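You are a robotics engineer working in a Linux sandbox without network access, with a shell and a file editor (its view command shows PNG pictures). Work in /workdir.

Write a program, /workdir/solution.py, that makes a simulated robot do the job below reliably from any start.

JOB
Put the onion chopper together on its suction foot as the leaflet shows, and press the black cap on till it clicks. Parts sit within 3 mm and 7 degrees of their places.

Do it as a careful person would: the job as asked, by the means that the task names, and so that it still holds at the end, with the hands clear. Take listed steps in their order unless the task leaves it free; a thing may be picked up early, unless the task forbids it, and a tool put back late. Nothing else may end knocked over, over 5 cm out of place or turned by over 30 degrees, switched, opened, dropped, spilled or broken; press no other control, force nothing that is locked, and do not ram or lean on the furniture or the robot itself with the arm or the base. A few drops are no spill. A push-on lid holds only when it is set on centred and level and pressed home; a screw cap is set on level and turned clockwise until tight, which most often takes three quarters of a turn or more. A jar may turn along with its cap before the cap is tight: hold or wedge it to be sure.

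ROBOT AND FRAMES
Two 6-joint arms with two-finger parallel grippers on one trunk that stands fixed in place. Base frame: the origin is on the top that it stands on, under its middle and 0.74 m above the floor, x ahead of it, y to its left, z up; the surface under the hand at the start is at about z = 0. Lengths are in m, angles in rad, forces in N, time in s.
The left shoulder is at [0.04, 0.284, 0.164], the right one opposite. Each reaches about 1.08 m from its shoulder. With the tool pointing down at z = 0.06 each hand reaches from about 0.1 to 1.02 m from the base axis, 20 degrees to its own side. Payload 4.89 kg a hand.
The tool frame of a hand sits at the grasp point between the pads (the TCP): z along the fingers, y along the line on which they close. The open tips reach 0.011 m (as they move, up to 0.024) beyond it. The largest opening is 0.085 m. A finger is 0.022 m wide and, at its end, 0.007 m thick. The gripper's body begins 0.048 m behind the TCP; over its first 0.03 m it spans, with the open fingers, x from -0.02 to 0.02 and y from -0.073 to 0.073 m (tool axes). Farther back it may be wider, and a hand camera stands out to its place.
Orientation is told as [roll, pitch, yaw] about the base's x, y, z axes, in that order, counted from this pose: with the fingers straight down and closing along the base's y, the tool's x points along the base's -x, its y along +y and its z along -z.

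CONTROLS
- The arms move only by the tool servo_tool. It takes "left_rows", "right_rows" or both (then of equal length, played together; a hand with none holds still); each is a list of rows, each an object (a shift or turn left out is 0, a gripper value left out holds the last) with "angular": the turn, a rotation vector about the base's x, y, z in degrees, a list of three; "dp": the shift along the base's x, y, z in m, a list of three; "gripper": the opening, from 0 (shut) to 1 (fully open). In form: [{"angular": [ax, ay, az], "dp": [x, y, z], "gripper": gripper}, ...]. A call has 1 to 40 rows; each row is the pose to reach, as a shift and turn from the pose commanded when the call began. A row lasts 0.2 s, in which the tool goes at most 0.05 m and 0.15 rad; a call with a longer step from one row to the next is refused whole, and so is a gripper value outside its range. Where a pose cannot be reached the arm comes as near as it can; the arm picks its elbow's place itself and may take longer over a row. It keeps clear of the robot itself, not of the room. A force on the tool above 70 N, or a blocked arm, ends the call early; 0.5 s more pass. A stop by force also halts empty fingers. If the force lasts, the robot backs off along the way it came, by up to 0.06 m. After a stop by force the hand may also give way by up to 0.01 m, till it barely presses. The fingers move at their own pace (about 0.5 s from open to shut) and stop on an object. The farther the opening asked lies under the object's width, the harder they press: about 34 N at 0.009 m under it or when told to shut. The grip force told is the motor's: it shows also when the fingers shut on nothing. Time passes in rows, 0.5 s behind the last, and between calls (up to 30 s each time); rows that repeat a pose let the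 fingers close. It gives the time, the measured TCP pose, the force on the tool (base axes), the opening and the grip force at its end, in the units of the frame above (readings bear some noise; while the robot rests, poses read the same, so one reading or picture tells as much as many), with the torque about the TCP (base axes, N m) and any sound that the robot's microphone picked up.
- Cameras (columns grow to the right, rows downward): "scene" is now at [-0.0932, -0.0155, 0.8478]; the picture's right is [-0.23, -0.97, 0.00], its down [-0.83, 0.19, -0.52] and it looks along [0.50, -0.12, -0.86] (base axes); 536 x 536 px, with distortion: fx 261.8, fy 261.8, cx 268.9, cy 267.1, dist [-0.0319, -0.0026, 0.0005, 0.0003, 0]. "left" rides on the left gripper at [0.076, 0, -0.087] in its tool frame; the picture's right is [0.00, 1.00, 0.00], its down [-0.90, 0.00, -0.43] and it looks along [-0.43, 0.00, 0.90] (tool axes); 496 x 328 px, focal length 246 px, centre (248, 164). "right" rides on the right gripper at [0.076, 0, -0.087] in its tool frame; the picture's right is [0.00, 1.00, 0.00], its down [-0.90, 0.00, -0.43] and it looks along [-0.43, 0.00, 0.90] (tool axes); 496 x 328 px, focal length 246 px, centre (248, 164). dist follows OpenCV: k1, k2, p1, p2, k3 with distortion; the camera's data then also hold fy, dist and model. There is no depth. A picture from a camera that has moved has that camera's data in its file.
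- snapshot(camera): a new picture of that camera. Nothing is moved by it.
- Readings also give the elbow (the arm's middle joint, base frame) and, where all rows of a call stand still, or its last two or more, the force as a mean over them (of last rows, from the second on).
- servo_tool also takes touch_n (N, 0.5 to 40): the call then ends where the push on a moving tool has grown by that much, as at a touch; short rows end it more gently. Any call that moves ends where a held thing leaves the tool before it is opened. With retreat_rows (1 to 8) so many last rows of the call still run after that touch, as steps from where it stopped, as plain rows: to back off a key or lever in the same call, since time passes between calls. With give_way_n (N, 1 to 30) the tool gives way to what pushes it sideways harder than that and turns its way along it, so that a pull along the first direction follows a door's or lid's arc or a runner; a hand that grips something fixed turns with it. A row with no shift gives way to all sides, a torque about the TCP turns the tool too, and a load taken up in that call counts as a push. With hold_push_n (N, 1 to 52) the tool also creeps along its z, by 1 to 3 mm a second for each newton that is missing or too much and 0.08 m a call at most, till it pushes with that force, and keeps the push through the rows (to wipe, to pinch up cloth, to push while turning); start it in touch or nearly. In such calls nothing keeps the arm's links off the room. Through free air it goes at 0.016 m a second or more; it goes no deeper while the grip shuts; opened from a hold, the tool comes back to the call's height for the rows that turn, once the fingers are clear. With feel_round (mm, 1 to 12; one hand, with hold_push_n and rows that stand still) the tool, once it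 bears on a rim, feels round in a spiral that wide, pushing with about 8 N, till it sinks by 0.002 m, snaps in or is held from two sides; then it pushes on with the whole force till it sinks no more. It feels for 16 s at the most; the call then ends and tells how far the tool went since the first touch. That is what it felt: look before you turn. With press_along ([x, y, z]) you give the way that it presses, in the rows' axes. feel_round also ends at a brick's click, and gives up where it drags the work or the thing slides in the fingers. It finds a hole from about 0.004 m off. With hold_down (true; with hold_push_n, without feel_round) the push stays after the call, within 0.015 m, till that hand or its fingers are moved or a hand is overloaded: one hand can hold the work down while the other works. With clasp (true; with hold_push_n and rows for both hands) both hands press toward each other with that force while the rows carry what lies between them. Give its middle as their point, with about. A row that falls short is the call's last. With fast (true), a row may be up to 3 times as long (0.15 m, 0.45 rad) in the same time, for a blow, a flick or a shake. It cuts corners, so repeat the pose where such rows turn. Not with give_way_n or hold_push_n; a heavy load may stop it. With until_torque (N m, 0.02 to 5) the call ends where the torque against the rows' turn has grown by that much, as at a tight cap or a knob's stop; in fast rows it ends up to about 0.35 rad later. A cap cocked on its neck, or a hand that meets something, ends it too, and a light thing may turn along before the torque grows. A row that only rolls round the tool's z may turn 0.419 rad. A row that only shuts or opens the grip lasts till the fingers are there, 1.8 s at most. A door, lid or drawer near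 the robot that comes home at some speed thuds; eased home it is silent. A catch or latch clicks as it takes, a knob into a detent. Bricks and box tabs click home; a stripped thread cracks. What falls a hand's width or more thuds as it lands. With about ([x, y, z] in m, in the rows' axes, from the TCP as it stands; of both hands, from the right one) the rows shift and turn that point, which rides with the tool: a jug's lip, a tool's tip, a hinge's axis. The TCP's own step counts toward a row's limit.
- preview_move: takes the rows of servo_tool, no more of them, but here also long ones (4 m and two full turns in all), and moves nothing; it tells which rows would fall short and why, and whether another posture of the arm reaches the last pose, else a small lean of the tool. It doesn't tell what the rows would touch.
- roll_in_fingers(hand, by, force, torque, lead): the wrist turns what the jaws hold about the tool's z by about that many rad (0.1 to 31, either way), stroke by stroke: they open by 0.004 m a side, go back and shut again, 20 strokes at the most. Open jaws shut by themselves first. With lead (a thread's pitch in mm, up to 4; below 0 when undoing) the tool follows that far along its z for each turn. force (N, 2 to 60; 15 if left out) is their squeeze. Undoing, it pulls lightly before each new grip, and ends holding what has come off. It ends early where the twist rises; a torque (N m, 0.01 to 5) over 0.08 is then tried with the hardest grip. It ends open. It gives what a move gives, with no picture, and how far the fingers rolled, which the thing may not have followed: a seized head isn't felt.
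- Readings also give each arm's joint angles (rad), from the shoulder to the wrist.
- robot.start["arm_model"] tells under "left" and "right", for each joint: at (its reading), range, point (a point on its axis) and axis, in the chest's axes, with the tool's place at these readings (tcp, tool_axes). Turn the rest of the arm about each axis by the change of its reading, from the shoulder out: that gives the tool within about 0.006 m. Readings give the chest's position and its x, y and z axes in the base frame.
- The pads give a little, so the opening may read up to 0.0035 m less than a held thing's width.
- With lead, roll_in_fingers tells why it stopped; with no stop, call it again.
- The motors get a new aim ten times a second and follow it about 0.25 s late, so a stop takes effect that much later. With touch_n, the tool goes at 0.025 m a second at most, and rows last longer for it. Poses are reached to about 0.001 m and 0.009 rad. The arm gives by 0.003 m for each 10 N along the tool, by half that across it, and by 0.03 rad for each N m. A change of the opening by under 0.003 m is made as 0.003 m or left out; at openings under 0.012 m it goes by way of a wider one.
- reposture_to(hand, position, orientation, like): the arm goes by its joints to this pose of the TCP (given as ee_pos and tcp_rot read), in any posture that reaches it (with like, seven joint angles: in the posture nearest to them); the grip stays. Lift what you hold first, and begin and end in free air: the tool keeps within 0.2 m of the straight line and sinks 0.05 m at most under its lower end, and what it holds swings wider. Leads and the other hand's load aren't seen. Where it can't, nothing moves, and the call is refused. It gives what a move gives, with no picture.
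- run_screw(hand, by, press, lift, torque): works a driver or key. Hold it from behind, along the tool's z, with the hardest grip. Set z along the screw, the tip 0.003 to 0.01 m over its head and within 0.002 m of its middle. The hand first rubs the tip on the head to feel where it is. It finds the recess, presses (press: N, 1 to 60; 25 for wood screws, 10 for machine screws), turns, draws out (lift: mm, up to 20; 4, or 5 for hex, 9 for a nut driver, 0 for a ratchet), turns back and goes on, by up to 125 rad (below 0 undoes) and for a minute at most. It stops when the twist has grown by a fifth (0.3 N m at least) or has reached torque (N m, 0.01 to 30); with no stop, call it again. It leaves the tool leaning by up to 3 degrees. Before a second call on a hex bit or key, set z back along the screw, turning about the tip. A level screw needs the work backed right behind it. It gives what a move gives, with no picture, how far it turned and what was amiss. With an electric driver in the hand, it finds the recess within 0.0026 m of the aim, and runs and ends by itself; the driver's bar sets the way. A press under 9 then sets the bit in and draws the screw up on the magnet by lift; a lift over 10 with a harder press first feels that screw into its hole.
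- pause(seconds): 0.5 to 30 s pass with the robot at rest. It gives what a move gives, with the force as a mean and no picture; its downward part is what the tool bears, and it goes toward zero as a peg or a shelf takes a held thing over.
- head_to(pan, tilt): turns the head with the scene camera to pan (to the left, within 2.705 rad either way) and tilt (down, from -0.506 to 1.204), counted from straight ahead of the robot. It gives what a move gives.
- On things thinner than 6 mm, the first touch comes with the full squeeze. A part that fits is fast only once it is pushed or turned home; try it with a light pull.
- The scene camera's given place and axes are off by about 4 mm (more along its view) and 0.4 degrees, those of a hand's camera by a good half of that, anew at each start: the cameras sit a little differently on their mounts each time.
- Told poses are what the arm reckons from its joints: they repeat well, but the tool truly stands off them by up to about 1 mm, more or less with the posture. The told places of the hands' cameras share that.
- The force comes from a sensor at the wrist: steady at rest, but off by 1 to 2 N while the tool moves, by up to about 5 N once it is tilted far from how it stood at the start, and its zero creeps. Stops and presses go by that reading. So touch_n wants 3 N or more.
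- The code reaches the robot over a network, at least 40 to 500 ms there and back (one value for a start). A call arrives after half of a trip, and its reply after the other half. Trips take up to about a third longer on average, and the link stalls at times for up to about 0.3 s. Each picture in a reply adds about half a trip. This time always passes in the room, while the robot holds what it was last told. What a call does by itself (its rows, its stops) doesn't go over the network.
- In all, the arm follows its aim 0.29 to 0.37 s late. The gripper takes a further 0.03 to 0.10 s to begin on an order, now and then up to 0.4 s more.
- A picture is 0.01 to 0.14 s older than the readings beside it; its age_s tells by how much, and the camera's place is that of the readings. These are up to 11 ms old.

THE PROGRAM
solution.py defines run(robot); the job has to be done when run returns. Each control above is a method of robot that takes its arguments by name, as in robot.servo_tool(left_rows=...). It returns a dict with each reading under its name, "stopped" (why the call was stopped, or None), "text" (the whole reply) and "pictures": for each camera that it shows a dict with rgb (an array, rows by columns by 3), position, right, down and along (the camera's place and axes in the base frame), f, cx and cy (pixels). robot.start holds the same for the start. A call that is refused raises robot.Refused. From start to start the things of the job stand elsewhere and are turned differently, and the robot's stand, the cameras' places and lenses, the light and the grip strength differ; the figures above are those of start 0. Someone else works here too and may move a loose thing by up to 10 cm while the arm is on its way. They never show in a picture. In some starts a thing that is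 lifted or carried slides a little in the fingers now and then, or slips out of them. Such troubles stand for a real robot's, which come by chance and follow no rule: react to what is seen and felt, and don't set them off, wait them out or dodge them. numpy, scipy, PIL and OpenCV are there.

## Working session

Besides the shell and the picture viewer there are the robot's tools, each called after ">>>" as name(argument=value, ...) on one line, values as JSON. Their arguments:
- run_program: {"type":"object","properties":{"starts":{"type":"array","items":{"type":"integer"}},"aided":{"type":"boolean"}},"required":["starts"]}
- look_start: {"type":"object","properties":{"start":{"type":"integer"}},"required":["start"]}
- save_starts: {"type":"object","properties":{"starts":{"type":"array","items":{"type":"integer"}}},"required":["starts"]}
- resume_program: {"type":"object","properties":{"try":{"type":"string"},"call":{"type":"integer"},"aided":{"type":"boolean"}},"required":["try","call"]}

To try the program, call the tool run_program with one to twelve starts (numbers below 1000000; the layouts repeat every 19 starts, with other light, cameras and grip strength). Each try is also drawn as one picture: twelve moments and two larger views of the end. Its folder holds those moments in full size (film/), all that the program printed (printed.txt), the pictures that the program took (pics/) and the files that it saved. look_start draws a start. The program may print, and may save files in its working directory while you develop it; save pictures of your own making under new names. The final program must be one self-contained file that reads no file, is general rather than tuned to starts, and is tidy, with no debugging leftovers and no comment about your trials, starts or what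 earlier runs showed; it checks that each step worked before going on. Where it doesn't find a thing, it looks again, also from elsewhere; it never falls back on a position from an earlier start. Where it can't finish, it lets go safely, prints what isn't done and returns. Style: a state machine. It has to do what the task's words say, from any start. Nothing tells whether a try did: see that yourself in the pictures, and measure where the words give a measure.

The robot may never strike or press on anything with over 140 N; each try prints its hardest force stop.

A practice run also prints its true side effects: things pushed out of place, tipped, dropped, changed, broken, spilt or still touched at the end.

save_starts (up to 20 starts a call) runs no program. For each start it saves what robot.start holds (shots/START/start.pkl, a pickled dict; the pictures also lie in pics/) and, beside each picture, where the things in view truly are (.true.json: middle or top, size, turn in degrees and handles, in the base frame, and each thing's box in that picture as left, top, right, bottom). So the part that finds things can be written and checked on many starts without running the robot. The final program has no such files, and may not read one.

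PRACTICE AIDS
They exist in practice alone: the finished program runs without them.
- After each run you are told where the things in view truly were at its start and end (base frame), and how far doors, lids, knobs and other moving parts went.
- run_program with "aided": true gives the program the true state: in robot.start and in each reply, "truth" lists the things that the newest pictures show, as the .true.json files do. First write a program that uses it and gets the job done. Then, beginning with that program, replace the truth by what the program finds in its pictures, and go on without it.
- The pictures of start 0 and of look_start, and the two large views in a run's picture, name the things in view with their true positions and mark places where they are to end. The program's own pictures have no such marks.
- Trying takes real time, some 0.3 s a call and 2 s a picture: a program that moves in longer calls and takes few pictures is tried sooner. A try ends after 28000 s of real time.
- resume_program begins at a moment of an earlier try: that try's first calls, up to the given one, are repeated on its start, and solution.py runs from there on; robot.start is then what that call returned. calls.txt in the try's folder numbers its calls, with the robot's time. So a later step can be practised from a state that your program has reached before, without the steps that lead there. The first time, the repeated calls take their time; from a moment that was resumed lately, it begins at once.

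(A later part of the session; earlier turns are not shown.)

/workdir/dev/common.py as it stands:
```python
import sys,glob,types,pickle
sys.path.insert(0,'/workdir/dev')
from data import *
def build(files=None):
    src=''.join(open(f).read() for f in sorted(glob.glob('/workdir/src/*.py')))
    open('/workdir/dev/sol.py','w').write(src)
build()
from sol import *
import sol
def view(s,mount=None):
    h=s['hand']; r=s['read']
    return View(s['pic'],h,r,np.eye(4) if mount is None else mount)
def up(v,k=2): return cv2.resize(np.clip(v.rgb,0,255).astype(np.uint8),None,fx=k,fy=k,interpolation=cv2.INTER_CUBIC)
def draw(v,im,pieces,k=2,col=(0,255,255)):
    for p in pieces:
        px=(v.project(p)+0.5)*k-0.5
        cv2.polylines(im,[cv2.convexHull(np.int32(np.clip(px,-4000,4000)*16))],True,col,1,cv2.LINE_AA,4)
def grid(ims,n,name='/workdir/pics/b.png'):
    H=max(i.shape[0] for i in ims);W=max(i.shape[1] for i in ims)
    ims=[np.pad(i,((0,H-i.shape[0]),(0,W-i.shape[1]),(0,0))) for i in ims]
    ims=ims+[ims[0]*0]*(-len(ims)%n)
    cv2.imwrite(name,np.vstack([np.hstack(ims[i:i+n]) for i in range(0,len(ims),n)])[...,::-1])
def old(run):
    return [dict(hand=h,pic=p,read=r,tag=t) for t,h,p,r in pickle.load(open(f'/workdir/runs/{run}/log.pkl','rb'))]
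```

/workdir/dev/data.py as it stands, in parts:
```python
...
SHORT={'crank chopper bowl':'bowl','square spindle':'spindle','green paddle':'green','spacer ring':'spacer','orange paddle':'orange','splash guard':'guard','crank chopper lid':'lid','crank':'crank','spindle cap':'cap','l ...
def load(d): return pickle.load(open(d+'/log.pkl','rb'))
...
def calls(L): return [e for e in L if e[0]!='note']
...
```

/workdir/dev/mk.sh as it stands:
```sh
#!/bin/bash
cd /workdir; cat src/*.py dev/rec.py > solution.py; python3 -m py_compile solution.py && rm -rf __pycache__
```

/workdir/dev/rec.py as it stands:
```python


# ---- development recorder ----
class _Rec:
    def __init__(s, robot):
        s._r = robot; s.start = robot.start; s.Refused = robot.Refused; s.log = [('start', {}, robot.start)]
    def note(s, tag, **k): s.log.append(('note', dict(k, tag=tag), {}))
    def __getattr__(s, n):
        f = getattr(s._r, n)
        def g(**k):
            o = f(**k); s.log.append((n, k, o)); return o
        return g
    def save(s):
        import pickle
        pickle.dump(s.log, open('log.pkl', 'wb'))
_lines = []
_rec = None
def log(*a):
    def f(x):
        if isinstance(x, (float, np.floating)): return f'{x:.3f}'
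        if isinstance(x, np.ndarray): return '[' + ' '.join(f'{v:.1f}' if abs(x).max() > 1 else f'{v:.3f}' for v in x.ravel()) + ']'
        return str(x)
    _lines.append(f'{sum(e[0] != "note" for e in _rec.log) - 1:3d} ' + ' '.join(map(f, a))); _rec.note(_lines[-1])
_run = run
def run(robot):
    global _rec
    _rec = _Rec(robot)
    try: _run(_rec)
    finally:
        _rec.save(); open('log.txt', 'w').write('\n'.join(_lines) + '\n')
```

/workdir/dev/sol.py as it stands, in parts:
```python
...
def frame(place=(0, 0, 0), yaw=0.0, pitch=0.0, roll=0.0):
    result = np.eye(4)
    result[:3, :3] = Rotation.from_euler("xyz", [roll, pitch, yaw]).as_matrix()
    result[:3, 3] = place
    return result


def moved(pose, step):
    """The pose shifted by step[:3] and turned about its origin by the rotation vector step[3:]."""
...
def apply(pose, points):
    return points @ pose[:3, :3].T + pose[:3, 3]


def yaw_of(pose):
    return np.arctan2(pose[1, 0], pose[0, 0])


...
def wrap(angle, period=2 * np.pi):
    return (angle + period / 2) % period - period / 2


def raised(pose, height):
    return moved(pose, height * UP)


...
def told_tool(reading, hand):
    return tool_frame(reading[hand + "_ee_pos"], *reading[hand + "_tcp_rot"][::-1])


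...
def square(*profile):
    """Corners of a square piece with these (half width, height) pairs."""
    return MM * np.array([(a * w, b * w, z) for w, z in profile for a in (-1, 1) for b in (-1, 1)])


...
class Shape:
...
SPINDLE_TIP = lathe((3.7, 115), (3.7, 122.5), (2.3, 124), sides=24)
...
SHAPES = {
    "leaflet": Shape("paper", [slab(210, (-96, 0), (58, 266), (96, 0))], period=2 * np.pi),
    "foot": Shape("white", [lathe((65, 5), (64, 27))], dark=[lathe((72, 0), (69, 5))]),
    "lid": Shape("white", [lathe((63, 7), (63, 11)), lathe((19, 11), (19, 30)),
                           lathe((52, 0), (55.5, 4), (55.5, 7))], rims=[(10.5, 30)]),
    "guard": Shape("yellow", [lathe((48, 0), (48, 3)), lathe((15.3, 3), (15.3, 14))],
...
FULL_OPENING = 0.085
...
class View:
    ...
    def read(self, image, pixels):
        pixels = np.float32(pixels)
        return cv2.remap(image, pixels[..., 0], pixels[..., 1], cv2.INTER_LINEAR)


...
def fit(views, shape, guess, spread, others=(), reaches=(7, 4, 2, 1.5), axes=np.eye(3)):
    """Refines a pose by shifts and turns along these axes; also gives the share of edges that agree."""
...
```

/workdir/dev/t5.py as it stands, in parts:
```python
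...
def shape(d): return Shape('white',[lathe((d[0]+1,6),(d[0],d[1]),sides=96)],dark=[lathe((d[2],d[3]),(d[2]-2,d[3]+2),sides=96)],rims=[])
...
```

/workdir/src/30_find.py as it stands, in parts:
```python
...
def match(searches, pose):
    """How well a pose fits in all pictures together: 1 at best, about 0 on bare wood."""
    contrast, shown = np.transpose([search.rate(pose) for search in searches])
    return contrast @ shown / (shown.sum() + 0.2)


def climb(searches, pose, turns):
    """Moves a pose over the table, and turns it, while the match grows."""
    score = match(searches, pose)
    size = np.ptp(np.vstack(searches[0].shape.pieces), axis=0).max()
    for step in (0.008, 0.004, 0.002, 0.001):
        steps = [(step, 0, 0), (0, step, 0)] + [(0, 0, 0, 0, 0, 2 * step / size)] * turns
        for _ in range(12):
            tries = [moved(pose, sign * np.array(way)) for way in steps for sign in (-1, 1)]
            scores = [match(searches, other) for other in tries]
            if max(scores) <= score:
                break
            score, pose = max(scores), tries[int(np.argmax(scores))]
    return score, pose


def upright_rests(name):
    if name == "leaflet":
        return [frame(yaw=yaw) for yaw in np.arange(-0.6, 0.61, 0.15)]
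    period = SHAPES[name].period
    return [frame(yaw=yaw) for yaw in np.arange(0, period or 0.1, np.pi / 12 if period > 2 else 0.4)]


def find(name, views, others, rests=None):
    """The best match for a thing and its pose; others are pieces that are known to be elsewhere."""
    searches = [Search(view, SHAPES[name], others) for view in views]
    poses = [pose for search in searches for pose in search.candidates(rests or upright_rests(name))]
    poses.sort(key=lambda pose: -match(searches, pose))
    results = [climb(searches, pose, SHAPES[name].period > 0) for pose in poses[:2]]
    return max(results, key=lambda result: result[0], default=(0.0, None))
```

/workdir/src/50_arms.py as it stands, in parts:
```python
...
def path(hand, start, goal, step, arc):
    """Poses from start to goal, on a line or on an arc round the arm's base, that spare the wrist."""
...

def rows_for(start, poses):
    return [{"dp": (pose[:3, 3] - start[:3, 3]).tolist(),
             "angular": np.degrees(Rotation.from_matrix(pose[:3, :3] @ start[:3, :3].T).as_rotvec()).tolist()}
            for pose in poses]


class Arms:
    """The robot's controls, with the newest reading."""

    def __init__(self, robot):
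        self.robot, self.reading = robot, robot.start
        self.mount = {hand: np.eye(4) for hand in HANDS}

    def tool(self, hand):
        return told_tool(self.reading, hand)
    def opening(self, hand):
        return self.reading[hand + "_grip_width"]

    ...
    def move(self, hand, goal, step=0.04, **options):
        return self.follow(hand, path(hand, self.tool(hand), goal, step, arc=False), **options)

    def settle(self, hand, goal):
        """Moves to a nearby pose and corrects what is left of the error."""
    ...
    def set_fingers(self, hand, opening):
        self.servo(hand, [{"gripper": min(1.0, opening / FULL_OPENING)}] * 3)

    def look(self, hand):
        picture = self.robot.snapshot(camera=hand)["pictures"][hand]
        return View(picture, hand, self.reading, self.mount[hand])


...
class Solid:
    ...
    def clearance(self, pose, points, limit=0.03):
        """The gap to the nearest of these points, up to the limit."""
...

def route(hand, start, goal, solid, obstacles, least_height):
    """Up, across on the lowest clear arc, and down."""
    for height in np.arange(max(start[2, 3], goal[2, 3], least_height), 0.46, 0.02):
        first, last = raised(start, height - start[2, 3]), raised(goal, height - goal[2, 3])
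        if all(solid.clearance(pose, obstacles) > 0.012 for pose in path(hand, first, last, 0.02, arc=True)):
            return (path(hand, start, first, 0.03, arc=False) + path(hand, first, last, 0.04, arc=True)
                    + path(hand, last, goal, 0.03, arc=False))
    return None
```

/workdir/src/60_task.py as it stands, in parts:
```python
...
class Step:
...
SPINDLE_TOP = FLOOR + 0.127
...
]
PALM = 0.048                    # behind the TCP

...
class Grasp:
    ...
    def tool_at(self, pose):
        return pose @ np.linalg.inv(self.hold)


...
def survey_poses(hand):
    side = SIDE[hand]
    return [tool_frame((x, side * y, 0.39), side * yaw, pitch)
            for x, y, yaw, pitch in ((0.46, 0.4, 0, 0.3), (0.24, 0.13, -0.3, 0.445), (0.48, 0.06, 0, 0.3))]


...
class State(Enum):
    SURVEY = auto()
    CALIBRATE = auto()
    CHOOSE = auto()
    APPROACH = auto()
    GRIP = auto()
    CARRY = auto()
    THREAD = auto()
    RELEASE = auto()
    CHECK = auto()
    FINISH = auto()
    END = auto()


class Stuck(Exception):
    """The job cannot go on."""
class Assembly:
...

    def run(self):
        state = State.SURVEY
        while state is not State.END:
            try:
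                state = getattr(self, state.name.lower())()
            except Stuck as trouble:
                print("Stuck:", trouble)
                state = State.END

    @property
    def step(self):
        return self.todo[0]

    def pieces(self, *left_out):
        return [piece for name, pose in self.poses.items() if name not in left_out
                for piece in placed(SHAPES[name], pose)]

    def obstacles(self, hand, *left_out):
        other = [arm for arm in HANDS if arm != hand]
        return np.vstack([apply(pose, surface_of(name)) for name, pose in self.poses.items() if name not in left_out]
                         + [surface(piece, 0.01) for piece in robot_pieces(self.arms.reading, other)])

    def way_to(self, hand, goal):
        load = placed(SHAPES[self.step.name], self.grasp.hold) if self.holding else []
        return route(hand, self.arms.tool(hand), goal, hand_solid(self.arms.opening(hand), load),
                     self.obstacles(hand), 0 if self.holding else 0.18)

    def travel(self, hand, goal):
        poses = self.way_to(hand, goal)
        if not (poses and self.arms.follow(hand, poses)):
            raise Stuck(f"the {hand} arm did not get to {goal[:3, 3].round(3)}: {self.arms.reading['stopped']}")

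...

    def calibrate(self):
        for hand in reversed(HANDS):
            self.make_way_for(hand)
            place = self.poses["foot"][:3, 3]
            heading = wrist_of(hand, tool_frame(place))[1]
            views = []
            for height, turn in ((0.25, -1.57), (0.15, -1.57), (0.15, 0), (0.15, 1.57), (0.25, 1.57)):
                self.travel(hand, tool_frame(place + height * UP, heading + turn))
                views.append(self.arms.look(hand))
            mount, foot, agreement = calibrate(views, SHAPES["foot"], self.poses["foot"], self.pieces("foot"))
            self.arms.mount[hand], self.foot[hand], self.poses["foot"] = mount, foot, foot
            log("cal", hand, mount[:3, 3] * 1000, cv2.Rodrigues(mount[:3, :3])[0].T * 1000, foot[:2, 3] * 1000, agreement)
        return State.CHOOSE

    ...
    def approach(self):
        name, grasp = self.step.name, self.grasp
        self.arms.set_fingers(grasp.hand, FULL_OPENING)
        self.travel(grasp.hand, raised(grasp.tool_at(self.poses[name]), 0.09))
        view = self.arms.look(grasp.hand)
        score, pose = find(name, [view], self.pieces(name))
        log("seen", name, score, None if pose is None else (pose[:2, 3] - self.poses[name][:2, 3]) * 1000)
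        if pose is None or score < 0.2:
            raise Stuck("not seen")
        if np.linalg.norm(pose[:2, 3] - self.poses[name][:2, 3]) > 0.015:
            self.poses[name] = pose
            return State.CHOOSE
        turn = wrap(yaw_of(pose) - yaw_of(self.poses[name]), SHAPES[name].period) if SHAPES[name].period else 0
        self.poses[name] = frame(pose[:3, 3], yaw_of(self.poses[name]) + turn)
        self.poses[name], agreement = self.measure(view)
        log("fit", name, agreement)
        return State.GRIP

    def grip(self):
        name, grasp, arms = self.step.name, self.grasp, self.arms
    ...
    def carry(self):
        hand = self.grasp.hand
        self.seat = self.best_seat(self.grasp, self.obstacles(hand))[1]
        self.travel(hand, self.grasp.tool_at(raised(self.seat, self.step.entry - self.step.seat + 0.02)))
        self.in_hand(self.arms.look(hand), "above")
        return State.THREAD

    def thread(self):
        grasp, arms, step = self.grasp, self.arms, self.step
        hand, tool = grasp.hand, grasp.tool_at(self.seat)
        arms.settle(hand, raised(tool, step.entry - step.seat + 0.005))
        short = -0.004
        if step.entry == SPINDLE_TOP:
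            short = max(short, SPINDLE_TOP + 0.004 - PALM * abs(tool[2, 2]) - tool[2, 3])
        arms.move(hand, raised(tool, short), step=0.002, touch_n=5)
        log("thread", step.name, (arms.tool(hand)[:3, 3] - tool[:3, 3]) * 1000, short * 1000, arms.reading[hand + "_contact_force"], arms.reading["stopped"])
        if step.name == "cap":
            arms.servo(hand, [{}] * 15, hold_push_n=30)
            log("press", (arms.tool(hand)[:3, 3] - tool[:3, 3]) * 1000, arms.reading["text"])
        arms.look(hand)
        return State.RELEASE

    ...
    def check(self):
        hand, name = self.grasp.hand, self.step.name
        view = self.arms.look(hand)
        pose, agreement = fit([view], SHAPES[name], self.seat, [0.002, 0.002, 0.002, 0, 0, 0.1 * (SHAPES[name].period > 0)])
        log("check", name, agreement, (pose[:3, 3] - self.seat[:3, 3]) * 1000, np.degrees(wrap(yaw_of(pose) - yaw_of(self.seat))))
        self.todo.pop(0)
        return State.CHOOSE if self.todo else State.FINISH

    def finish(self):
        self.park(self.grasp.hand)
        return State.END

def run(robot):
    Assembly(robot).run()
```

```bash
cd /workdir; python3 - <<'EOF'
s=open('src/50_arms.py').read()
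a=s.index('def rows_for'); b=s.index('class Arms')
s=s[:a]+'''def rows_for(start, poses):
    """Rows for the robot; their rotation vectors run on smoothly past half a turn."""
    rows, last = [], np.zeros(3)
    for pose in poses:
        turn = Rotation.from_matrix(pose[:3, :3] @ start[:3, :3].T).as_rotvec()
        if np.linalg.norm(turn - last) > np.pi:
            turn = turn * (1 - 2 * np.pi / np.linalg.norm(turn))
        rows.append({"dp": (pose[:3, 3] - start[:3, 3]).tolist(), "angular": np.degrees(turn).tolist()})
        last = turn
    return rows


'''+s[b:]
a=s.index('def route')
s=s[:a]+'''def at_height(pose, height):
    return raised(pose, height - pose[2, 3])


def route(hand, start, goal, solid, obstacles, least_height):
    """Poses on an arc round the arm's base that rise no more than the things on the way demand."""
    arc = [start] + path(hand, start, goal, 0.035, arc=True)
    needs = []
    for pose in arc:
        height = 0.45
        while height > least_height and solid.clearance(at_height(pose, height - 0.015), obstacles) > 0.022:
            height = max(height - 0.015, least_height)
        needs.append(height)
    if max(needs) >= 0.45:
        return None
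    needs[0], needs[-1] = max(needs[0], start[2, 3]), max(needs[-1], goal[2, 3])
    heights = np.minimum(np.maximum.accumulate(needs), np.maximum.accumulate(needs[::-1])[::-1])
    poses = [start]
    for pose, height in zip(arc[1:] + [None], [*np.maximum(heights[:-1], heights[1:]), goal[2, 3]]):
        if abs(height - poses[-1][2, 3]) > 0.001:
            poses += path(hand, poses[-1], at_height(poses[-1], height), 0.03, arc=False)
            poses.append(poses[-1])
        if pose is not None:
            poses.append(at_height(pose, height))
    return poses[1:]
'''
open('src/50_arms.py','w').write(s)

s=open('src/30_find.py').read()
a=s.index('def climb'); b=s.index('def upright_rests')
s=s[:a]+'''def climb(searches, pose, period):
    """Moves a pose over the table, and turns it, while the match grows."""
    score = match(searches, pose)
    size = np.ptp(np.vstack(searches[0].shape.pieces), axis=0).max()
    for step in (0.008, 0.004, 0.002, 0.001):
        if period and step == 0.002:
            turned = [moved(pose, (0, 0, 0, 0, 0, turn)) for turn in np.arange(0, period, 0.07)]
            score, pose = max(((match(searches, other), other) for other in turned), key=lambda each: each[0])
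        steps = [(step, 0, 0), (0, step, 0)] + [(0, 0, 0, 0, 0, 2 * step / size)] * (period > 0)
        for _ in range(12):
            tries = [moved(pose, sign * np.array(way)) for way in steps for sign in (-1, 1)]
            scores = [match(searches, other) for other in tries]
            if max(scores) <= score:
                break
            score, pose = max(scores), tries[int(np.argmax(scores))]
    return score, pose


'''+s[b:]
s=s.replace("climb(searches, pose, SHAPES[name].period > 0)","climb(searches, pose, SHAPES[name].period)")
open('src/30_find.py','w').write(s)

s=open('src/60_task.py').read()
a=s.index('FLOOR = '); b=s.index('PALM = ')
s=s[:a]+'''SPINDLE_TOP = 0.144
STEPS = [
    Step("bowl", 0.016, 0.029, [(0, 0.022, 0.006)]),
    Step("spindle", 0.020, 0.062, [(0, 0.092, 0.014)]),
    Step("green", 0.026, SPINDLE_TOP, [(0, 0.005, 0.029)], yaw=np.pi / 2),
    Step("spacer", 0.046, SPINDLE_TOP, [(0, 0.002, 0.031)]),
    Step("orange", 0.060, SPINDLE_TOP, [(0, 0.005, 0.029)]),
    Step("guard", 0.080, SPINDLE_TOP, [(0, 0.004, 0.0305)]),
    Step("lid", 0.088, SPINDLE_TOP, [(0, 0.014, 0.038)]),
    Step("crank", 0.118, SPINDLE_TOP, [(0, 0.002, 0.029), (0.034, 0.001, 0.018)], yaw=-np.pi / 2),
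    Step("cap", 0.135, SPINDLE_TOP, [(0, 0.002, 0.026)]),
]
'''+s[b:]
s=s.replace("self.obstacles(hand), 0 if self.holding else 0.18)","self.obstacles(hand), 0.05 - self.grasp.tool_at(np.eye(4))[2, 3] * -1 if self.holding else 0.18)")
s=s.replace('''    def run(self):
        state = State.SURVEY
        while state is not State.END:
            try:
                state = getattr(self, state.name.lower())()
            except Stuck as trouble:
''','''    def run(self):
        state = State.SURVEY
        lost = 0
        while state is not State.END:
            try:
                state = getattr(self, state.name.lower())()
            except Stuck as trouble:
                hand = self.grasp.hand if self.grasp else None
                if self.holding and self.arms.opening(hand) < self.grasp.width - 0.004 and lost < 8:
                    lost += 1
                    log("LOST", self.step.name, state.name, self.arms.tool(hand)[:3, 3], self.arms.reading.get("heard"))
                    self.holding = False
                    self.arms.look(hand)
                    self.arms.move(hand, at_height(self.arms.tool(hand), 0.3))
                    self.arms.set_fingers(hand, FULL_OPENING)
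                    state = State.SEARCH
                    continue
''')
s=s.replace("    CHOOSE = auto()","    SEARCH = auto()\n    CHOOSE = auto()")
s=s.replace('''    def calibrate(self):''','''    def search(self):
        hand, name = self.grasp.hand, self.step.name
        views = [self.arms.look(hand)]
        for pose in survey_poses(hand):
            self.travel(hand, pose)
            views.append(self.arms.look(hand))
        score, pose = find(name, views, self.pieces(name))
        log("search", name, score, None if pose is None else pose[:3, 3])
        if score < 0.3:
            raise Stuck("not found")
        self.poses[name] = pose
        return State.CHOOSE

    def calibrate(self):''')
s=s.replace('''        log("fit", name, agreement)
''','''        log("fit", name, agreement)
        if agreement < 0.5:
            raise Stuck("poor fit")
''')
s=s.replace('''        arms.move(hand, raised(tool, short), step=0.002, touch_n=5)
        log("thread", step.name, (arms.tool(hand)[:3, 3] - tool[:3, 3]) * 1000, short * 1000, arms.reading[hand + "_contact_force"], arms.reading["stopped"])
''','''        for turn in (0, 4, -4, 8, -8, 12, -12):
            tool = grasp.tool_at(self.seat @ frame(yaw=np.radians(turn)))
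            if turn:
                arms.move(hand, raised(arms.tool(hand), 0.004), step=0.004)
                arms.settle(hand, at_height(tool, arms.tool(hand)[2, 3]))
            arms.move(hand, raised(tool, short), step=0.002, touch_n=10)
            left = arms.tool(hand)[2, 3] - tool[2, 3] - max(short, 0)
            log("thread", step.name, turn, left * 1000, bool(arms.reading["stopped"]))
            if arms.opening(hand) < grasp.width - 0.004:
                raise Stuck("lost")
            if left < (0.008 if step.name == "cap" else 0.003):
                break
        else:
            raise Stuck("does not go on")
''')
s=s.replace('''(arms.tool(hand)[:3, 3] - tool[:3, 3]) * 1000, arms.reading["text"])''','''(arms.tool(hand)[:3, 3] - tool[:3, 3]) * 1000, arms.reading.get("heard"))''')
s=s.replace("step.entry - self.step.seat + 0.02)","step.entry - self.step.seat + 0.025)")
s=s.replace('''        self.todo.pop(0)
''','''        self.todo.pop(0)
        if name in ("spindle", "spacer", "lid"):
            guess = self.foot[hand] @ self.spindle
            pose, agreement = fit([view], SHAPES["spindle"] if name == "spindle" else SHAFT[name], guess, [0.002, 0.002, 0, 0, 0, 0.15])
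            log("shaft", agreement, (pose[:3, 3] - guess[:3, 3]) * 1000, np.degrees(yaw_of(pose)))
''')
s=s.replace("PALM = 0.048","SHAFT = {name: Shape('black', [square((7, z), (7, 113), (5.7, 115)), SPINDLE_TIP], period=np.pi / 2) for name, z in (('spacer', 40), ('lid', 98))}\nPALM = 0.048")
open('src/60_task.py','w').write(s)
EOF
dev/mk.sh
```

```text
(no output)
```

>>> run_program(starts=[0,1,2,3,4,5,6,8,9,10], aided=true)

```text
start 0: the program ran to its end; ended at 811 s after 348 calls; force stops 0; side effects: none; picture: runs/015_start0/film.png
truly, at the start (base frame, m): crank chopper bowl middle [0.419, 0.071, 0.04], turned -106.0 degrees; square spindle middle [0.469, 0.315, 0.062], turned 71.0 degrees; green paddle middle [0.277, 0.166, 0.01], turned -116.0 degrees; spacer ring middle [0.432, 0.23, 0.007], turned 125.0 degrees; orange paddle middle [0.279, 0.045, 0.01], turned -51.0 degrees; splash guard middle [0.349, -0.417, 0.007], turned 165.0 degrees; crank chopper lid middle [0.189, -0.205, 0.015], turned -131.0 degrees; crank middle [0.253, -0.5, 0.022], turned 81.0 degrees; spindle cap middle [0.397, -0.042, 0.008], turned -56.0 degrees; leaflet middle [0.7, -0.231, 0.133], turned -91.0 degrees
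truly, at the end (base frame, m): crank chopper bowl middle [0.369, -0.151, 0.056], turned -127.0 degrees; crank chopper lid middle [0.37, -0.151, 0.103], turned -108.0 degrees; crank middle [0.369, -0.181, 0.14], turned -91.0 degrees; spindle cap middle [0.369, -0.15, 0.143], turned -106.0 degrees

start 1: the program ran to its end; ended at 726 s after 307 calls; force stops 0; side effects: none; picture: runs/015_start1/film.png
truly, at the start (base frame, m): crank chopper bowl middle [0.399, 0.073, 0.04], turned -114.0 degrees; square spindle middle [0.52, 0.082, 0.062], turned 107.0 degrees; green paddle middle [0.439, 0.333, 0.01], turned -122.0 degrees; spacer ring middle [0.226, 0.234, 0.007], turned 93.0 degrees; orange paddle middle [0.383, 0.245, 0.01], turned -179.0 degrees; splash guard middle [0.428, -0.525, 0.007], turned 34.0 degrees; crank chopper lid middle [0.445, -0.242, 0.015], turned 110.0 degrees; crank middle [0.134, -0.267, 0.022], turned -29.0 degrees; spindle cap middle [0.204, -0.14, 0.008], turned -12.0 degrees; leaflet middle [0.672, -0.002, 0.133], turned -95.0 degrees
truly, at the end (base frame, m): crank chopper bowl middle [0.37, -0.101, 0.056], turned -138.0 degrees; square spindle middle [0.37, -0.1, 0.082], turned 89.0 degrees; green paddle middle [0.37, -0.1, 0.036], turned 87.0 degrees; spacer ring middle [0.371, -0.1, 0.053], turned 66.0 degrees; orange paddle middle [0.371, -0.1, 0.07], turned 179.0 degrees; splash guard middle [0.37, -0.1, 0.087], turned 100.0 degrees; crank chopper lid middle [0.371, -0.1, 0.103], turned 132.0 degrees; crank middle [0.37, -0.131, 0.139], turned -91.0 degrees; spindle cap middle [0.204, -0.14, 0.008], turned -12.0 degrees
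Stuck: poor fit

start 2: the program ran to its end; ended at 420 s after 191 calls; force stops 0; side effects: none; picture: runs/015_start2/film.png
truly, at the start (base frame, m): crank chopper bowl middle [0.299, 0.13, 0.04], turned 9.0 degrees; square spindle middle [0.17, -0.039, 0.062], turned 112.0 degrees; green paddle middle [0.158, 0.043, 0.01], turned -156.0 degrees; spacer ring middle [0.399, 0.011, 0.007], turned 146.0 degrees; orange paddle middle [0.197, 0.319, 0.01], turned -90.0 degrees; splash guard middle [0.32, -0.563, 0.007], turned 34.0 degrees; crank chopper lid middle [0.366, -0.377, 0.015], turned -78.0 degrees; crank middle [0.163, -0.234, 0.022], turned 29.0 degrees; spindle cap middle [0.286, -0.044, 0.008], turned 14.0 degrees; leaflet middle [0.605, -0.132, 0.133], turned -92.0 degrees
truly, at the end (base frame, m): crank chopper bowl middle [0.271, -0.15, 0.056], turned -36.0 degrees; square spindle middle [0.271, -0.15, 0.082], turned 4.0 degrees; green paddle middle [0.271, -0.15, 0.036], turned -86.0 degrees; spacer ring middle [0.271, -0.15, 0.053], turned 152.0 degrees; orange paddle middle [0.197, 0.319, 0.01], turned -90.0 degrees; splash guard middle [0.32, -0.563, 0.007], turned 34.0 degrees; crank chopper lid middle [0.366, -0.377, 0.015], turned -78.0 degrees; crank middle [0.163, -0.234, 0.022], turned 29.0 degrees; spindle cap middle [0.286, -0.044, 0.008], turned 14.0 degrees
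Stuck: the right arm did not get to [0.197 0.322 0.119]: stopped in row 16 (right hand): the arm was blocked; the commanded pose is now the measured one

start 3: the program ran to its end; ended at 607 s after 258 calls; force stops 0; side effects: none; picture: runs/015_start3/film.png
truly, at the start (base frame, m): crank chopper bowl middle [0.459, 0.011, 0.04], turned -145.0 degrees; square spindle middle [0.38, -0.323, 0.062], turned 9.0 degrees; green paddle middle [0.268, -0.047, 0.01], turned -180.0 degrees; spacer ring middle [0.514, 0.189, 0.007], turned 127.0 degrees; orange paddle middle [0.367, 0.184, 0.01], turned -143.0 degrees; splash guard middle [0.422, -0.58, 0.007], turned 47.0 degrees; crank chopper lid middle [0.225, -0.242, 0.015], turned -142.0 degrees; leaflet middle [0.691, -0.023, 0.133], turned -89.0 degrees
truly, at the end (base frame, m): crank chopper bowl middle [0.371, -0.15, 0.056], turned -167.0 degrees; square spindle middle [0.371, -0.15, 0.082], turned 0.0 degrees; crank chopper lid middle [0.371, -0.15, 0.103], turned -119.0 degrees; crank middle [0.174, -0.488, 0.022], turned 39.0 degrees; spindle cap middle [0.269, -0.409, 0.008], turned 76.0 degrees; leaflet middle [0.691, -0.023, 0.133], turned -89.0 degrees
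Stuck: no way to grip the crank

start 4: the program ran to its end; ended at 148 s after 49 calls; force stops 0; side effects: none; picture: runs/015_start4/film.png
truly, at the start (base frame, m): crank chopper bowl middle [0.507, 0.222, 0.04], turned -96.0 degrees; square spindle middle [0.499, 0.336, 0.062], turned -65.0 degrees; green paddle middle [0.196, 0.139, 0.01], turned -50.0 degrees; spacer ring middle [0.285, 0.054, 0.007], turned -23.0 degrees; orange paddle middle [0.318, 0.284, 0.01], turned 133.0 degrees; splash guard middle [0.419, -0.389, 0.007], turned -172.0 degrees; crank chopper lid middle [0.372, -0.2, 0.015], turned 92.0 degrees; crank middle [0.163, -0.24, 0.022], turned 37.0 degrees; spindle cap middle [0.202, -0.062, 0.008], turned 23.0 degrees; leaflet middle [0.623, -0.175, 0.133], turned -87.0 degrees
truly, at the end (base frame, m): crank chopper bowl middle [0.507, 0.222, 0.04], turned -96.0 degrees; square spindle middle [0.499, 0.336, 0.062], turned -65.0 degrees; green paddle middle [0.196, 0.139, 0.01], turned -50.0 degrees; spacer ring middle [0.285, 0.054, 0.007], turned -23.0 degrees; orange paddle middle [0.318, 0.284, 0.01], turned 133.0 degrees; splash guard middle [0.419, -0.389, 0.007], turned -172.0 degrees; crank chopper lid middle [0.372, -0.2, 0.015], turned 92.0 degrees; crank middle [0.163, -0.24, 0.022], turned 37.0 degrees; spindle cap middle [0.202, -0.062, 0.008], turned 23.0 degrees; leaflet middle [0.623, -0.175, 0.133], turned -87.0 degrees
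Stuck: poor fit

start 5: the program ran to its end; ended at 250 s after 114 calls; force stops 0; side effects: chop spindle is still touched; picture: runs/015_start5/film.png
truly, at the start (base frame, m): crank chopper bowl middle [0.412, 0.104, 0.04], turned -14.0 degrees; square spindle middle [0.303, 0.175, 0.062], turned 97.0 degrees; green paddle middle [0.157, 0.008, 0.01], turned 170.0 degrees; spacer ring middle [0.193, 0.137, 0.007], turned 82.0 degrees; orange paddle middle [0.484, 0.305, 0.01], turned -122.0 degrees; splash guard middle [0.48, -0.407, 0.007], turned 150.0 degrees; crank chopper lid middle [0.405, -0.227, 0.015], turned 51.0 degrees; crank middle [0.247, -0.367, 0.022], turned 61.0 degrees; spindle cap middle [0.247, -0.14, 0.008], turned 64.0 degrees; leaflet middle [0.677, -0.019, 0.133], turned -85.0 degrees
truly, at the end (base frame, m): crank chopper bowl middle [0.371, -0.049, 0.056], turned -36.0 degrees; square spindle middle [0.371, -0.05, 0.082], turned 78.0 degrees; green paddle middle [0.157, 0.008, 0.01], turned 170.0 degrees; spacer ring middle [0.193, 0.137, 0.007], turned 82.0 degrees; orange paddle middle [0.484, 0.305, 0.01], turned -122.0 degrees; splash guard middle [0.48, -0.407, 0.007], turned 150.0 degrees; crank chopper lid middle [0.405, -0.227, 0.015], turned 51.0 degrees; crank middle [0.247, -0.367, 0.022], turned 61.0 degrees; spindle cap middle [0.247, -0.14, 0.008], turned 64.0 degrees; leaflet middle [0.677, -0.019, 0.133], turned -85.0 degrees
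Stuck: does not go on

start 6: the program ran to its end; ended at 266 s after 110 calls; force stops 0; side effects: none; picture: runs/015_start6/film.png
truly, at the start (base frame, m): crank chopper bowl middle [0.145, 0.031, 0.04], turned 72.0 degrees; square spindle middle [0.415, 0.0, 0.062], turned 155.0 degrees; green paddle middle [0.243, 0.339, 0.01], turned -105.0 degrees; spacer ring middle [0.314, 0.211, 0.007], turned 0.0 degrees; orange paddle middle [0.578, 0.26, 0.01], turned 83.0 degrees; splash guard middle [0.483, -0.476, 0.007], turned -96.0 degrees; crank chopper lid middle [0.333, -0.205, 0.015], turned -57.0 degrees; spindle cap middle [0.306, -0.415, 0.008], turned 113.0 degrees; leaflet middle [0.636, -0.083, 0.133], turned -87.0 degrees
truly, at the end (base frame, m): crank chopper bowl middle [0.319, -0.05, 0.056], turned 162.0 degrees; square spindle middle [0.32, -0.05, 0.082], turned 90.0 degrees; green paddle middle [0.243, 0.339, 0.01], turned -105.0 degrees; spacer ring middle [0.314, 0.211, 0.007], turned 0.0 degrees; orange paddle middle [0.578, 0.26, 0.01], turned 83.0 degrees; splash guard middle [0.483, -0.476, 0.007], turned -96.0 degrees; crank chopper lid middle [0.333, -0.205, 0.015], turned -57.0 degrees; spindle cap middle [0.306, -0.415, 0.008], turned 113.0 degrees; leaflet middle [0.636, -0.083, 0.133], turned -87.0 degrees
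Stuck: the right arm did not get to [0.24  0.338 0.119]: stopped in row 3 (right hand): the arm was blocked; the commanded pose is now the measured one

start 8: the program ran to its end; ended at 221 s after 77 calls; force stops 0; side effects: none; picture: runs/015_start8/film.png
truly, at the start (base frame, m): crank chopper bowl middle [0.217, 0.0, 0.04], turned 80.0 degrees; square spindle middle [0.474, -0.057, 0.062], turned -178.0 degrees; green paddle middle [0.26, 0.18, 0.01], turned -84.0 degrees; spacer ring middle [0.463, 0.059, 0.007], turned -166.0 degrees; orange paddle middle [0.373, 0.249, 0.01], turned -72.0 degrees; splash guard middle [0.33, -0.393, 0.007], turned 28.0 degrees; crank chopper lid middle [0.424, -0.204, 0.015], turned -72.0 degrees; crank middle [0.197, -0.331, 0.022], turned 15.0 degrees; spindle cap middle [0.298, -0.2, 0.008], turned 160.0 degrees; leaflet middle [0.626, -0.092, 0.133], turned -87.0 degrees
truly, at the end (base frame, m): crank chopper bowl middle [0.34, -0.035, 0.068], turned 80.0 degrees; square spindle middle [0.474, -0.057, 0.062], turned -178.0 degrees; green paddle middle [0.26, 0.18, 0.01], turned -84.0 degrees; spacer ring middle [0.463, 0.059, 0.007], turned -166.0 degrees; orange paddle middle [0.373, 0.249, 0.01], turned -72.0 degrees; splash guard middle [0.33, -0.393, 0.007], turned 28.0 degrees; crank chopper lid middle [0.424, -0.204, 0.015], turned -72.0 degrees; crank middle [0.197, -0.331, 0.022], turned 15.0 degrees; spindle cap middle [0.298, -0.2, 0.008], turned 160.0 degrees; leaflet middle [0.626, -0.092, 0.133], turned -87.0 degrees
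Stuck: no way to grip the bowl

start 9: the program ran to its end; ended at 556 s after 235 calls; force stops 0; side effects: none; picture: runs/015_start9/film.png
truly, at the start (base frame, m): crank chopper bowl middle [0.371, 0.127, 0.04], turned 62.0 degrees; square spindle middle [0.247, 0.019, 0.062], turned 28.0 degrees; green paddle middle [0.237, 0.174, 0.01], turned 61.0 degrees; spacer ring middle [0.38, 0.288, 0.007], turned 16.0 degrees; orange paddle middle [0.273, 0.314, 0.01], turned 83.0 degrees; splash guard middle [0.379, -0.252, 0.007], turned 170.0 degrees; crank chopper lid middle [0.285, -0.407, 0.015], turned -70.0 degrees; crank middle [0.1, -0.142, 0.022], turned 13.0 degrees; spindle cap middle [0.179, -0.253, 0.008], turned 35.0 degrees; leaflet middle [0.673, -0.053, 0.133], turned -92.0 degrees
truly, at the end (base frame, m): crank chopper bowl middle [0.37, -0.05, 0.056], turned 39.0 degrees; square spindle middle [0.37, -0.05, 0.082], turned 90.0 degrees; green paddle middle [0.37, -0.05, 0.036], turned 90.0 degrees; spacer ring middle [0.37, -0.049, 0.053], turned -10.0 degrees; splash guard middle [0.37, -0.05, 0.087], turned -146.0 degrees; crank chopper lid middle [0.285, -0.407, 0.015], turned -70.0 degrees; crank middle [0.1, -0.142, 0.022], turned 13.0 degrees; spindle cap middle [0.179, -0.253, 0.008], turned 35.0 degrees
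Stuck: the left arm did not get to [ 0.287 -0.407  0.127]: stopped in row 7 (left hand): the arm was blocked; the commanded pose is now the measured one

start 10: the program ran to its end; ended at 214 s after 95 calls; force stops 0; side effects: chop bowl is still touched; picture: runs/015_start10/film.png
truly, at the start (base frame, m): crank chopper bowl middle [0.457, 0.308, 0.04], turned 79.0 degrees; square spindle middle [0.016, 0.132, 0.062], turned -108.0 degrees; green paddle middle [0.343, 0.09, 0.01], turned 122.0 degrees; orange paddle middle [0.222, 0.169, 0.01], turned 130.0 degrees; splash guard middle [0.38, -0.253, 0.007], turned 0.0 degrees; crank chopper lid middle [0.189, -0.251, 0.015], turned 77.0 degrees; crank middle [0.275, -0.388, 0.022], turned -29.0 degrees; spindle cap middle [0.12, 0.016, 0.008], turned 146.0 degrees; leaflet middle [0.587, -0.049, 0.133], turned -90.0 degrees
truly, at the end (base frame, m): crank chopper bowl middle [0.271, -0.05, 0.056], turned 23.0 degrees; square spindle middle [0.016, 0.132, 0.062], turned -108.0 degrees; green paddle middle [0.343, 0.09, 0.01], turned 122.0 degrees; spacer ring middle [0.209, 0.313, 0.007], turned -129.0 degrees; orange paddle middle [0.222, 0.169, 0.01], turned 130.0 degrees; splash guard middle [0.38, -0.253, 0.007], turned 0.0 degrees; crank chopper lid middle [0.189, -0.251, 0.015], turned 77.0 degrees; crank middle [0.275, -0.388, 0.022], turned -29.0 degrees; spindle cap middle [0.12, 0.016, 0.008], turned 146.0 degrees; leaflet middle [0.604, -0.06, 0.133], turned -86.0 degrees
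Stuck: does not go on
```

```bash
cd /workdir; cat > dev/ev.py <<'EOF'
"""per run: in-hand true pose changes, losses, moves by the other person"""
import sys; sys.path.insert(0,'/workdir/dev')
from common import *
import glob
def hub(t,n):
    c=np.array(t['centre'],float); y=np.radians(t['yaw'])
    if n=='crank': c[:2]-=0.030*np.array([np.cos(y),np.sin(y)])
    return c
for d in sorted(glob.glob('/workdir/runs/'+sys.argv[1])):
    L=load(d); C=calls(L); print('==',d.split('/')[-1]); prev={}; shut=None; i=-1
    for e in L:
        if e[0]!='note':
            i+=1; n,k,o=e
            if 'left_ee_pos' in o: last=o
            if o.get('stopped') and 'as much as was asked' not in o['stopped']: print('  ',i,o['stopped'][:70],o.get('heard'))
            T={SHORT[t['name']]:t for t in o.get('truth') or []}
            continue
        w=e[1]['tag'].split()
        if w[1]=='grasp': name,hand=w[2],w[3]
        if w[1]=='hand' and name in T:
            tool=told_tool(last,hand); t=T[name]; p=apply(np.linalg.inv(tool),hub(t,name))*1000; yaw=t['yaw']-np.degrees(yaw_of(tool))
            if w[2]=='shut': shut=(p,yaw,t['tilt'],e[1]['tag'])
            elif shut:
                dy=wrap(yaw-shut[1],360)
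                if abs(p-shut[0]).max()>1.5 or abs(dy)>1.6 or t['tilt']>1: print('  ',i,'SLIDE',name,(p-shut[0]).round(1),round(dy),t['tilt'],'|',shut[3][13:],'|',e[1]['tag'][14:])
        if w[1] in('LOST','search') : print('  ',e[1]['tag'],T.get(name) and (T[name]['centre'],T[name]['tilt']))
        if w[1]=='seen' and 'None' not in w and max(abs(float(x.strip('[]'))) for x in w[4:6])>8: print('  ',e[1]['tag'])
        if w[1]=='thread' and w[3]!='0': print('  ',e[1]['tag'])
EOF
python3 dev/ev.py '015_*'
```

```text
== 015_start0
    49 seen bowl 0.547 [48.4 6.5]
   121 SLIDE green [-0.3  0.  -0.5] 9 0 |  0.833 [0.397 -0.016 0.840] [0.000 -0.025 0.058] |  0.550 [0.334 -0.361 0.518] [0.0 0.2 -2.3]
   130 thread green 4 63.600 True
   135 thread green -4 63.100 True
   140 thread green 8 64.600 True
   145 thread green -8 -0.200 False
   173 SLIDE spacer [-0.3  0.2 -0.2] 11 0 |  1.000 [-1.8 -0.4 3.8] [0.0 2.1 0.0] |  0.946 [-2.4 -0.7 3.6] [-0.000 0.064 0.000]
== 015_start1
   62 SLIDE bowl [ 0.9 -0.2  2. ] -1 0 |  0.646 [0.8 0.4 1.1] [-0.000 0.754 -0.000] |  0.817 [1.0 0.7 2.7] [-0.000 0.579 -0.000]
== 015_start10Traceback (most recent call last):
  File "/workdir/dev/ev.py", line 16, in <module>
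    T={SHORT[t['name']]:t for t in o.get('truth') or []}
       ~~~~~^^^^^^^^^^^
KeyError: 'long divider'
```

```bash
cd /workdir; sed -i "s/SHORT\[t\['name'\]\]/SHORT.get(t['name'],t['name'])/g" dev/ev.py dev/data.py; python3 dev/ev.py '015_*' | tail -n +10; python3 - <<'EOF'
import sys; sys.path.insert(0,'/workdir/dev')
from data import *
import glob
for d in sorted(glob.glob('/workdir/runs/01[05]_*')+glob.glob('/workdir/runs/009_*')):
    s={}
    for n,k,o in load(d):
        for t in o.get('truth') or []:
            if t['name'] not in SHORT: s[t['name']]=(t['centre'],t['size'])
    if s: print(d[-11:],s)
EOF
```

```text
   62 SLIDE bowl [ 0.9 -0.2  2. ] -1 0 |  0.646 [0.8 0.4 1.1] [-0.000 0.754 -0.000] |  0.817 [1.0 0.7 2.7] [-0.000 0.579 -0.000]
== 015_start10
   63 SLIDE bowl [-0.  -0.3  9.6] 1 0 |  0.815 [0.9 -1.1 1.5] [-0.000 0.572 -0.000] |  0.293 [-1.4 0.0 0.2] [-0.0 -1.6 -0.0]
    72 thread bowl 4 9.732 True
    77 thread bowl -4 9.732 True
    82 thread bowl 8 9.932 True
    85 thread bowl -8 9.632 True
    90 thread bowl 12 9.732 True
    95 thread bowl -12 9.732 True
== 015_start2
   95 SLIDE spindle [0.7 0.1 2.6] 0 0 |  0.989 [-0.6 0.0 2.8] [0.000 0.278 0.797] |  0.989 [-1.3 -1.1 6.1] [-0.0 0.5 -1.2]
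   105 thread spindle 4 3.039 True
   110 thread spindle -4 3.339 True
   114 thread spindle 8 2.939 True
   149 thread green 4 0.000 False
   191 stopped in row 16 (right hand): the arm was blocked; the commanded pos None
== 015_start3
== 015_start4
== 015_start5
    94 thread spindle 4 3.539 True
    98 thread spindle -4 3.439 True
   102 thread spindle 8 3.539 True
   105 thread spindle -8 3.539 True
   110 thread spindle 12 3.439 True
   114 thread spindle -12 3.739 True
== 015_start6
   110 stopped in row 3 (right hand): the arm was blocked; the commanded pose None
== 015_start8
   67 stopped in row 13 (right hand): the held thing left the tool; the comm None
    67 LOST bowl CARRY [0.370 -0.050 0.101] None ([0.341, -0.036, 0.068], 1)
    77 search bowl 0.324 [0.344 -0.024 0.000] ([0.34, -0.035, 0.068], 0)
== 015_start9
   235 stopped in row 7 (left hand): the arm was blocked; the commanded pose  None
015_start10 {'long divider': ([0.199, 1.17, 0.03], [0.209, 0.004, 0.048]), 'divider holder': ([0.175, 1.17, 0.01], [0.1, 0.084, 0.02])}
/015_start2 {'long divider': ([0.199, 1.07, 0.03], [0.209, 0.004, 0.048])}
```

```bash
cd /workdir; python3 - <<'EOF'
import sys; sys.path.insert(0,'/workdir/dev')
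from common import *
import glob
ims=[]
for st in (2,6,9):
    d=f'/workdir/runs/015_start{st}'; C=calls(load(d))
    for n,k,o in C[-3:]:
        if n=='servo_tool':
            h=list(k)[0][:-5]; print(st,h,len(k[h+'_rows']),o[h+'_ee_pos'],o[h+'_tcp_rot'],o[h+'_joint angles'],o[h+'_elbow'],o[h+'_contact_force'])
    f=sorted(glob.glob(d+'/film/*')); print([x.split('/')[-1] for x in f][-4:])
    im=cv2.imread(d+'/film.png')[...,::-1]; ims.append(im[600:,110:530])
    print(open(d+'/log.txt').read().splitlines()[-1])
grid(ims,3)
L=load('/workdir/runs/015_start10')
for i,(n,k,o) in enumerate(calls(L)):
    for t in o.get('truth') or []:
        if t['name']=='leaflet' and n=='snapshot': print(i,t['centre'],end=' ')
EOF
```

```text
2 right 21 [-0.033, -0.8797, 0.2998] [0.002, -0.003, -2.004] [-2.061, -0.096, 0.0, 1.784, 1.691, 1.569, -0.058] [0.0849, -0.387, 0.5873] [-1.1, 0.4, 0.3]
2 right 21 [0.4224, -0.837, 0.3003] [-0.004, -0.005, -0.967] [-1.1, 0.106, 0.0, 1.58, 1.691, 1.574, -0.133] [0.087, -0.4571, 0.587] [-0.5, -0.1, -0.1]
2 right 21 [0.6515, -0.5622, 0.3002] [-0.002, 0.002, -0.267] [-0.457, 0.244, 0.0, 1.414, 1.656, 1.573, -0.19] [0.156, -0.459, 0.5759] [-1.0, -1.2, 0.8]
['08_242s.png', '09_286s.png', '10_356s.png', '11_420s.png']
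187 grasp orange right 0.413 [0.197 0.322 0.029] 0.000 0.359 0.055
6 right 21 [0.3783, -0.8741, 0.3] [-0.002, 0.0, -1.18] [-1.203, 0.115, 0.0, 1.569, 1.682, 1.573, -0.023] [0.0839, -0.4631, 0.586] [-0.5, 0.1, -0.5]
6 right 21 [0.6994, -0.4683, 0.2996] [-0.002, 0.003, -0.232] [-0.284, 0.326, 0.0, 1.306, 1.63, 1.573, -0.052] [0.1929, -0.4521, 0.567] [-0.8, 0.1, -1.2]
6 right 21 [0.703, -0.4463, 0.3014] [0.0, 0.0, -0.196] [-0.251, 0.33, 0.0, 1.299, 1.63, 1.571, -0.056] [0.1951, -0.447, 0.5662] [-1.5, 0.7, -1.2]
['08_172s.png', '09_204s.png', '10_226s.png', '11_266s.png']
105 grasp green right 0.402 [0.240 0.338 0.029] 0.000 0.121 0.055
9 left 21 [0.3397, 0.9242, 0.2998] [0.002, 0.0, 1.171] [-1.299, 0.168, 0.0, 1.508, 1.677, 1.573, -0.127] [0.0861, 0.4861, 0.583] [0.3, 1.2, -0.6]
9 left 21 [0.7089, 0.5943, 0.2998] [-0.002, 0.0, 0.239] [-0.464, 0.403, 0.0, 1.203, 1.606, 1.569, -0.225] [0.2121, 0.488, 0.5548] [0.3, -0.3, -0.5]
9 left 21 [0.7514, 0.47, 0.3007] [0.003, 0.005, 0.023] [-0.265, 0.461, 0.0, 1.114, 1.571, 1.576, -0.243] [0.2451, 0.4629, 0.545] [0.1, 0.5, -1.6]
['08_318s.png', '09_399s.png', '10_468s.png', '11_556s.png']
230 grasp lid left 0.953 [0.287 -0.407 0.037] 0.000 -0.423 0.064
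9 [0.604, -0.06, 0.133] 19 [0.604, -0.06, 0.133] 21 [0.604, -0.06, 0.133] 23 [0.604, -0.06, 0.133] 25 [0.604, -0.06, 0.133] 27 [0.604, -0.06, 0.133] 29 [0.604, -0.06, 0.133] 36 [0.604, -0.06, 0.133] 38 [0.604, -0.06, 0.133] 40 [0.604, -0.06, 0.133] 42 [0.604, -0.06, 0.133] 44 [0.604, -0.06, 0.133] 49 [0.604, -0.06, 0.133] 55 [0.604, -0.06, 0.133] 60 [0.604, -0.06, 0.133] 63 [0.604, -0.06, 0.133] 
```

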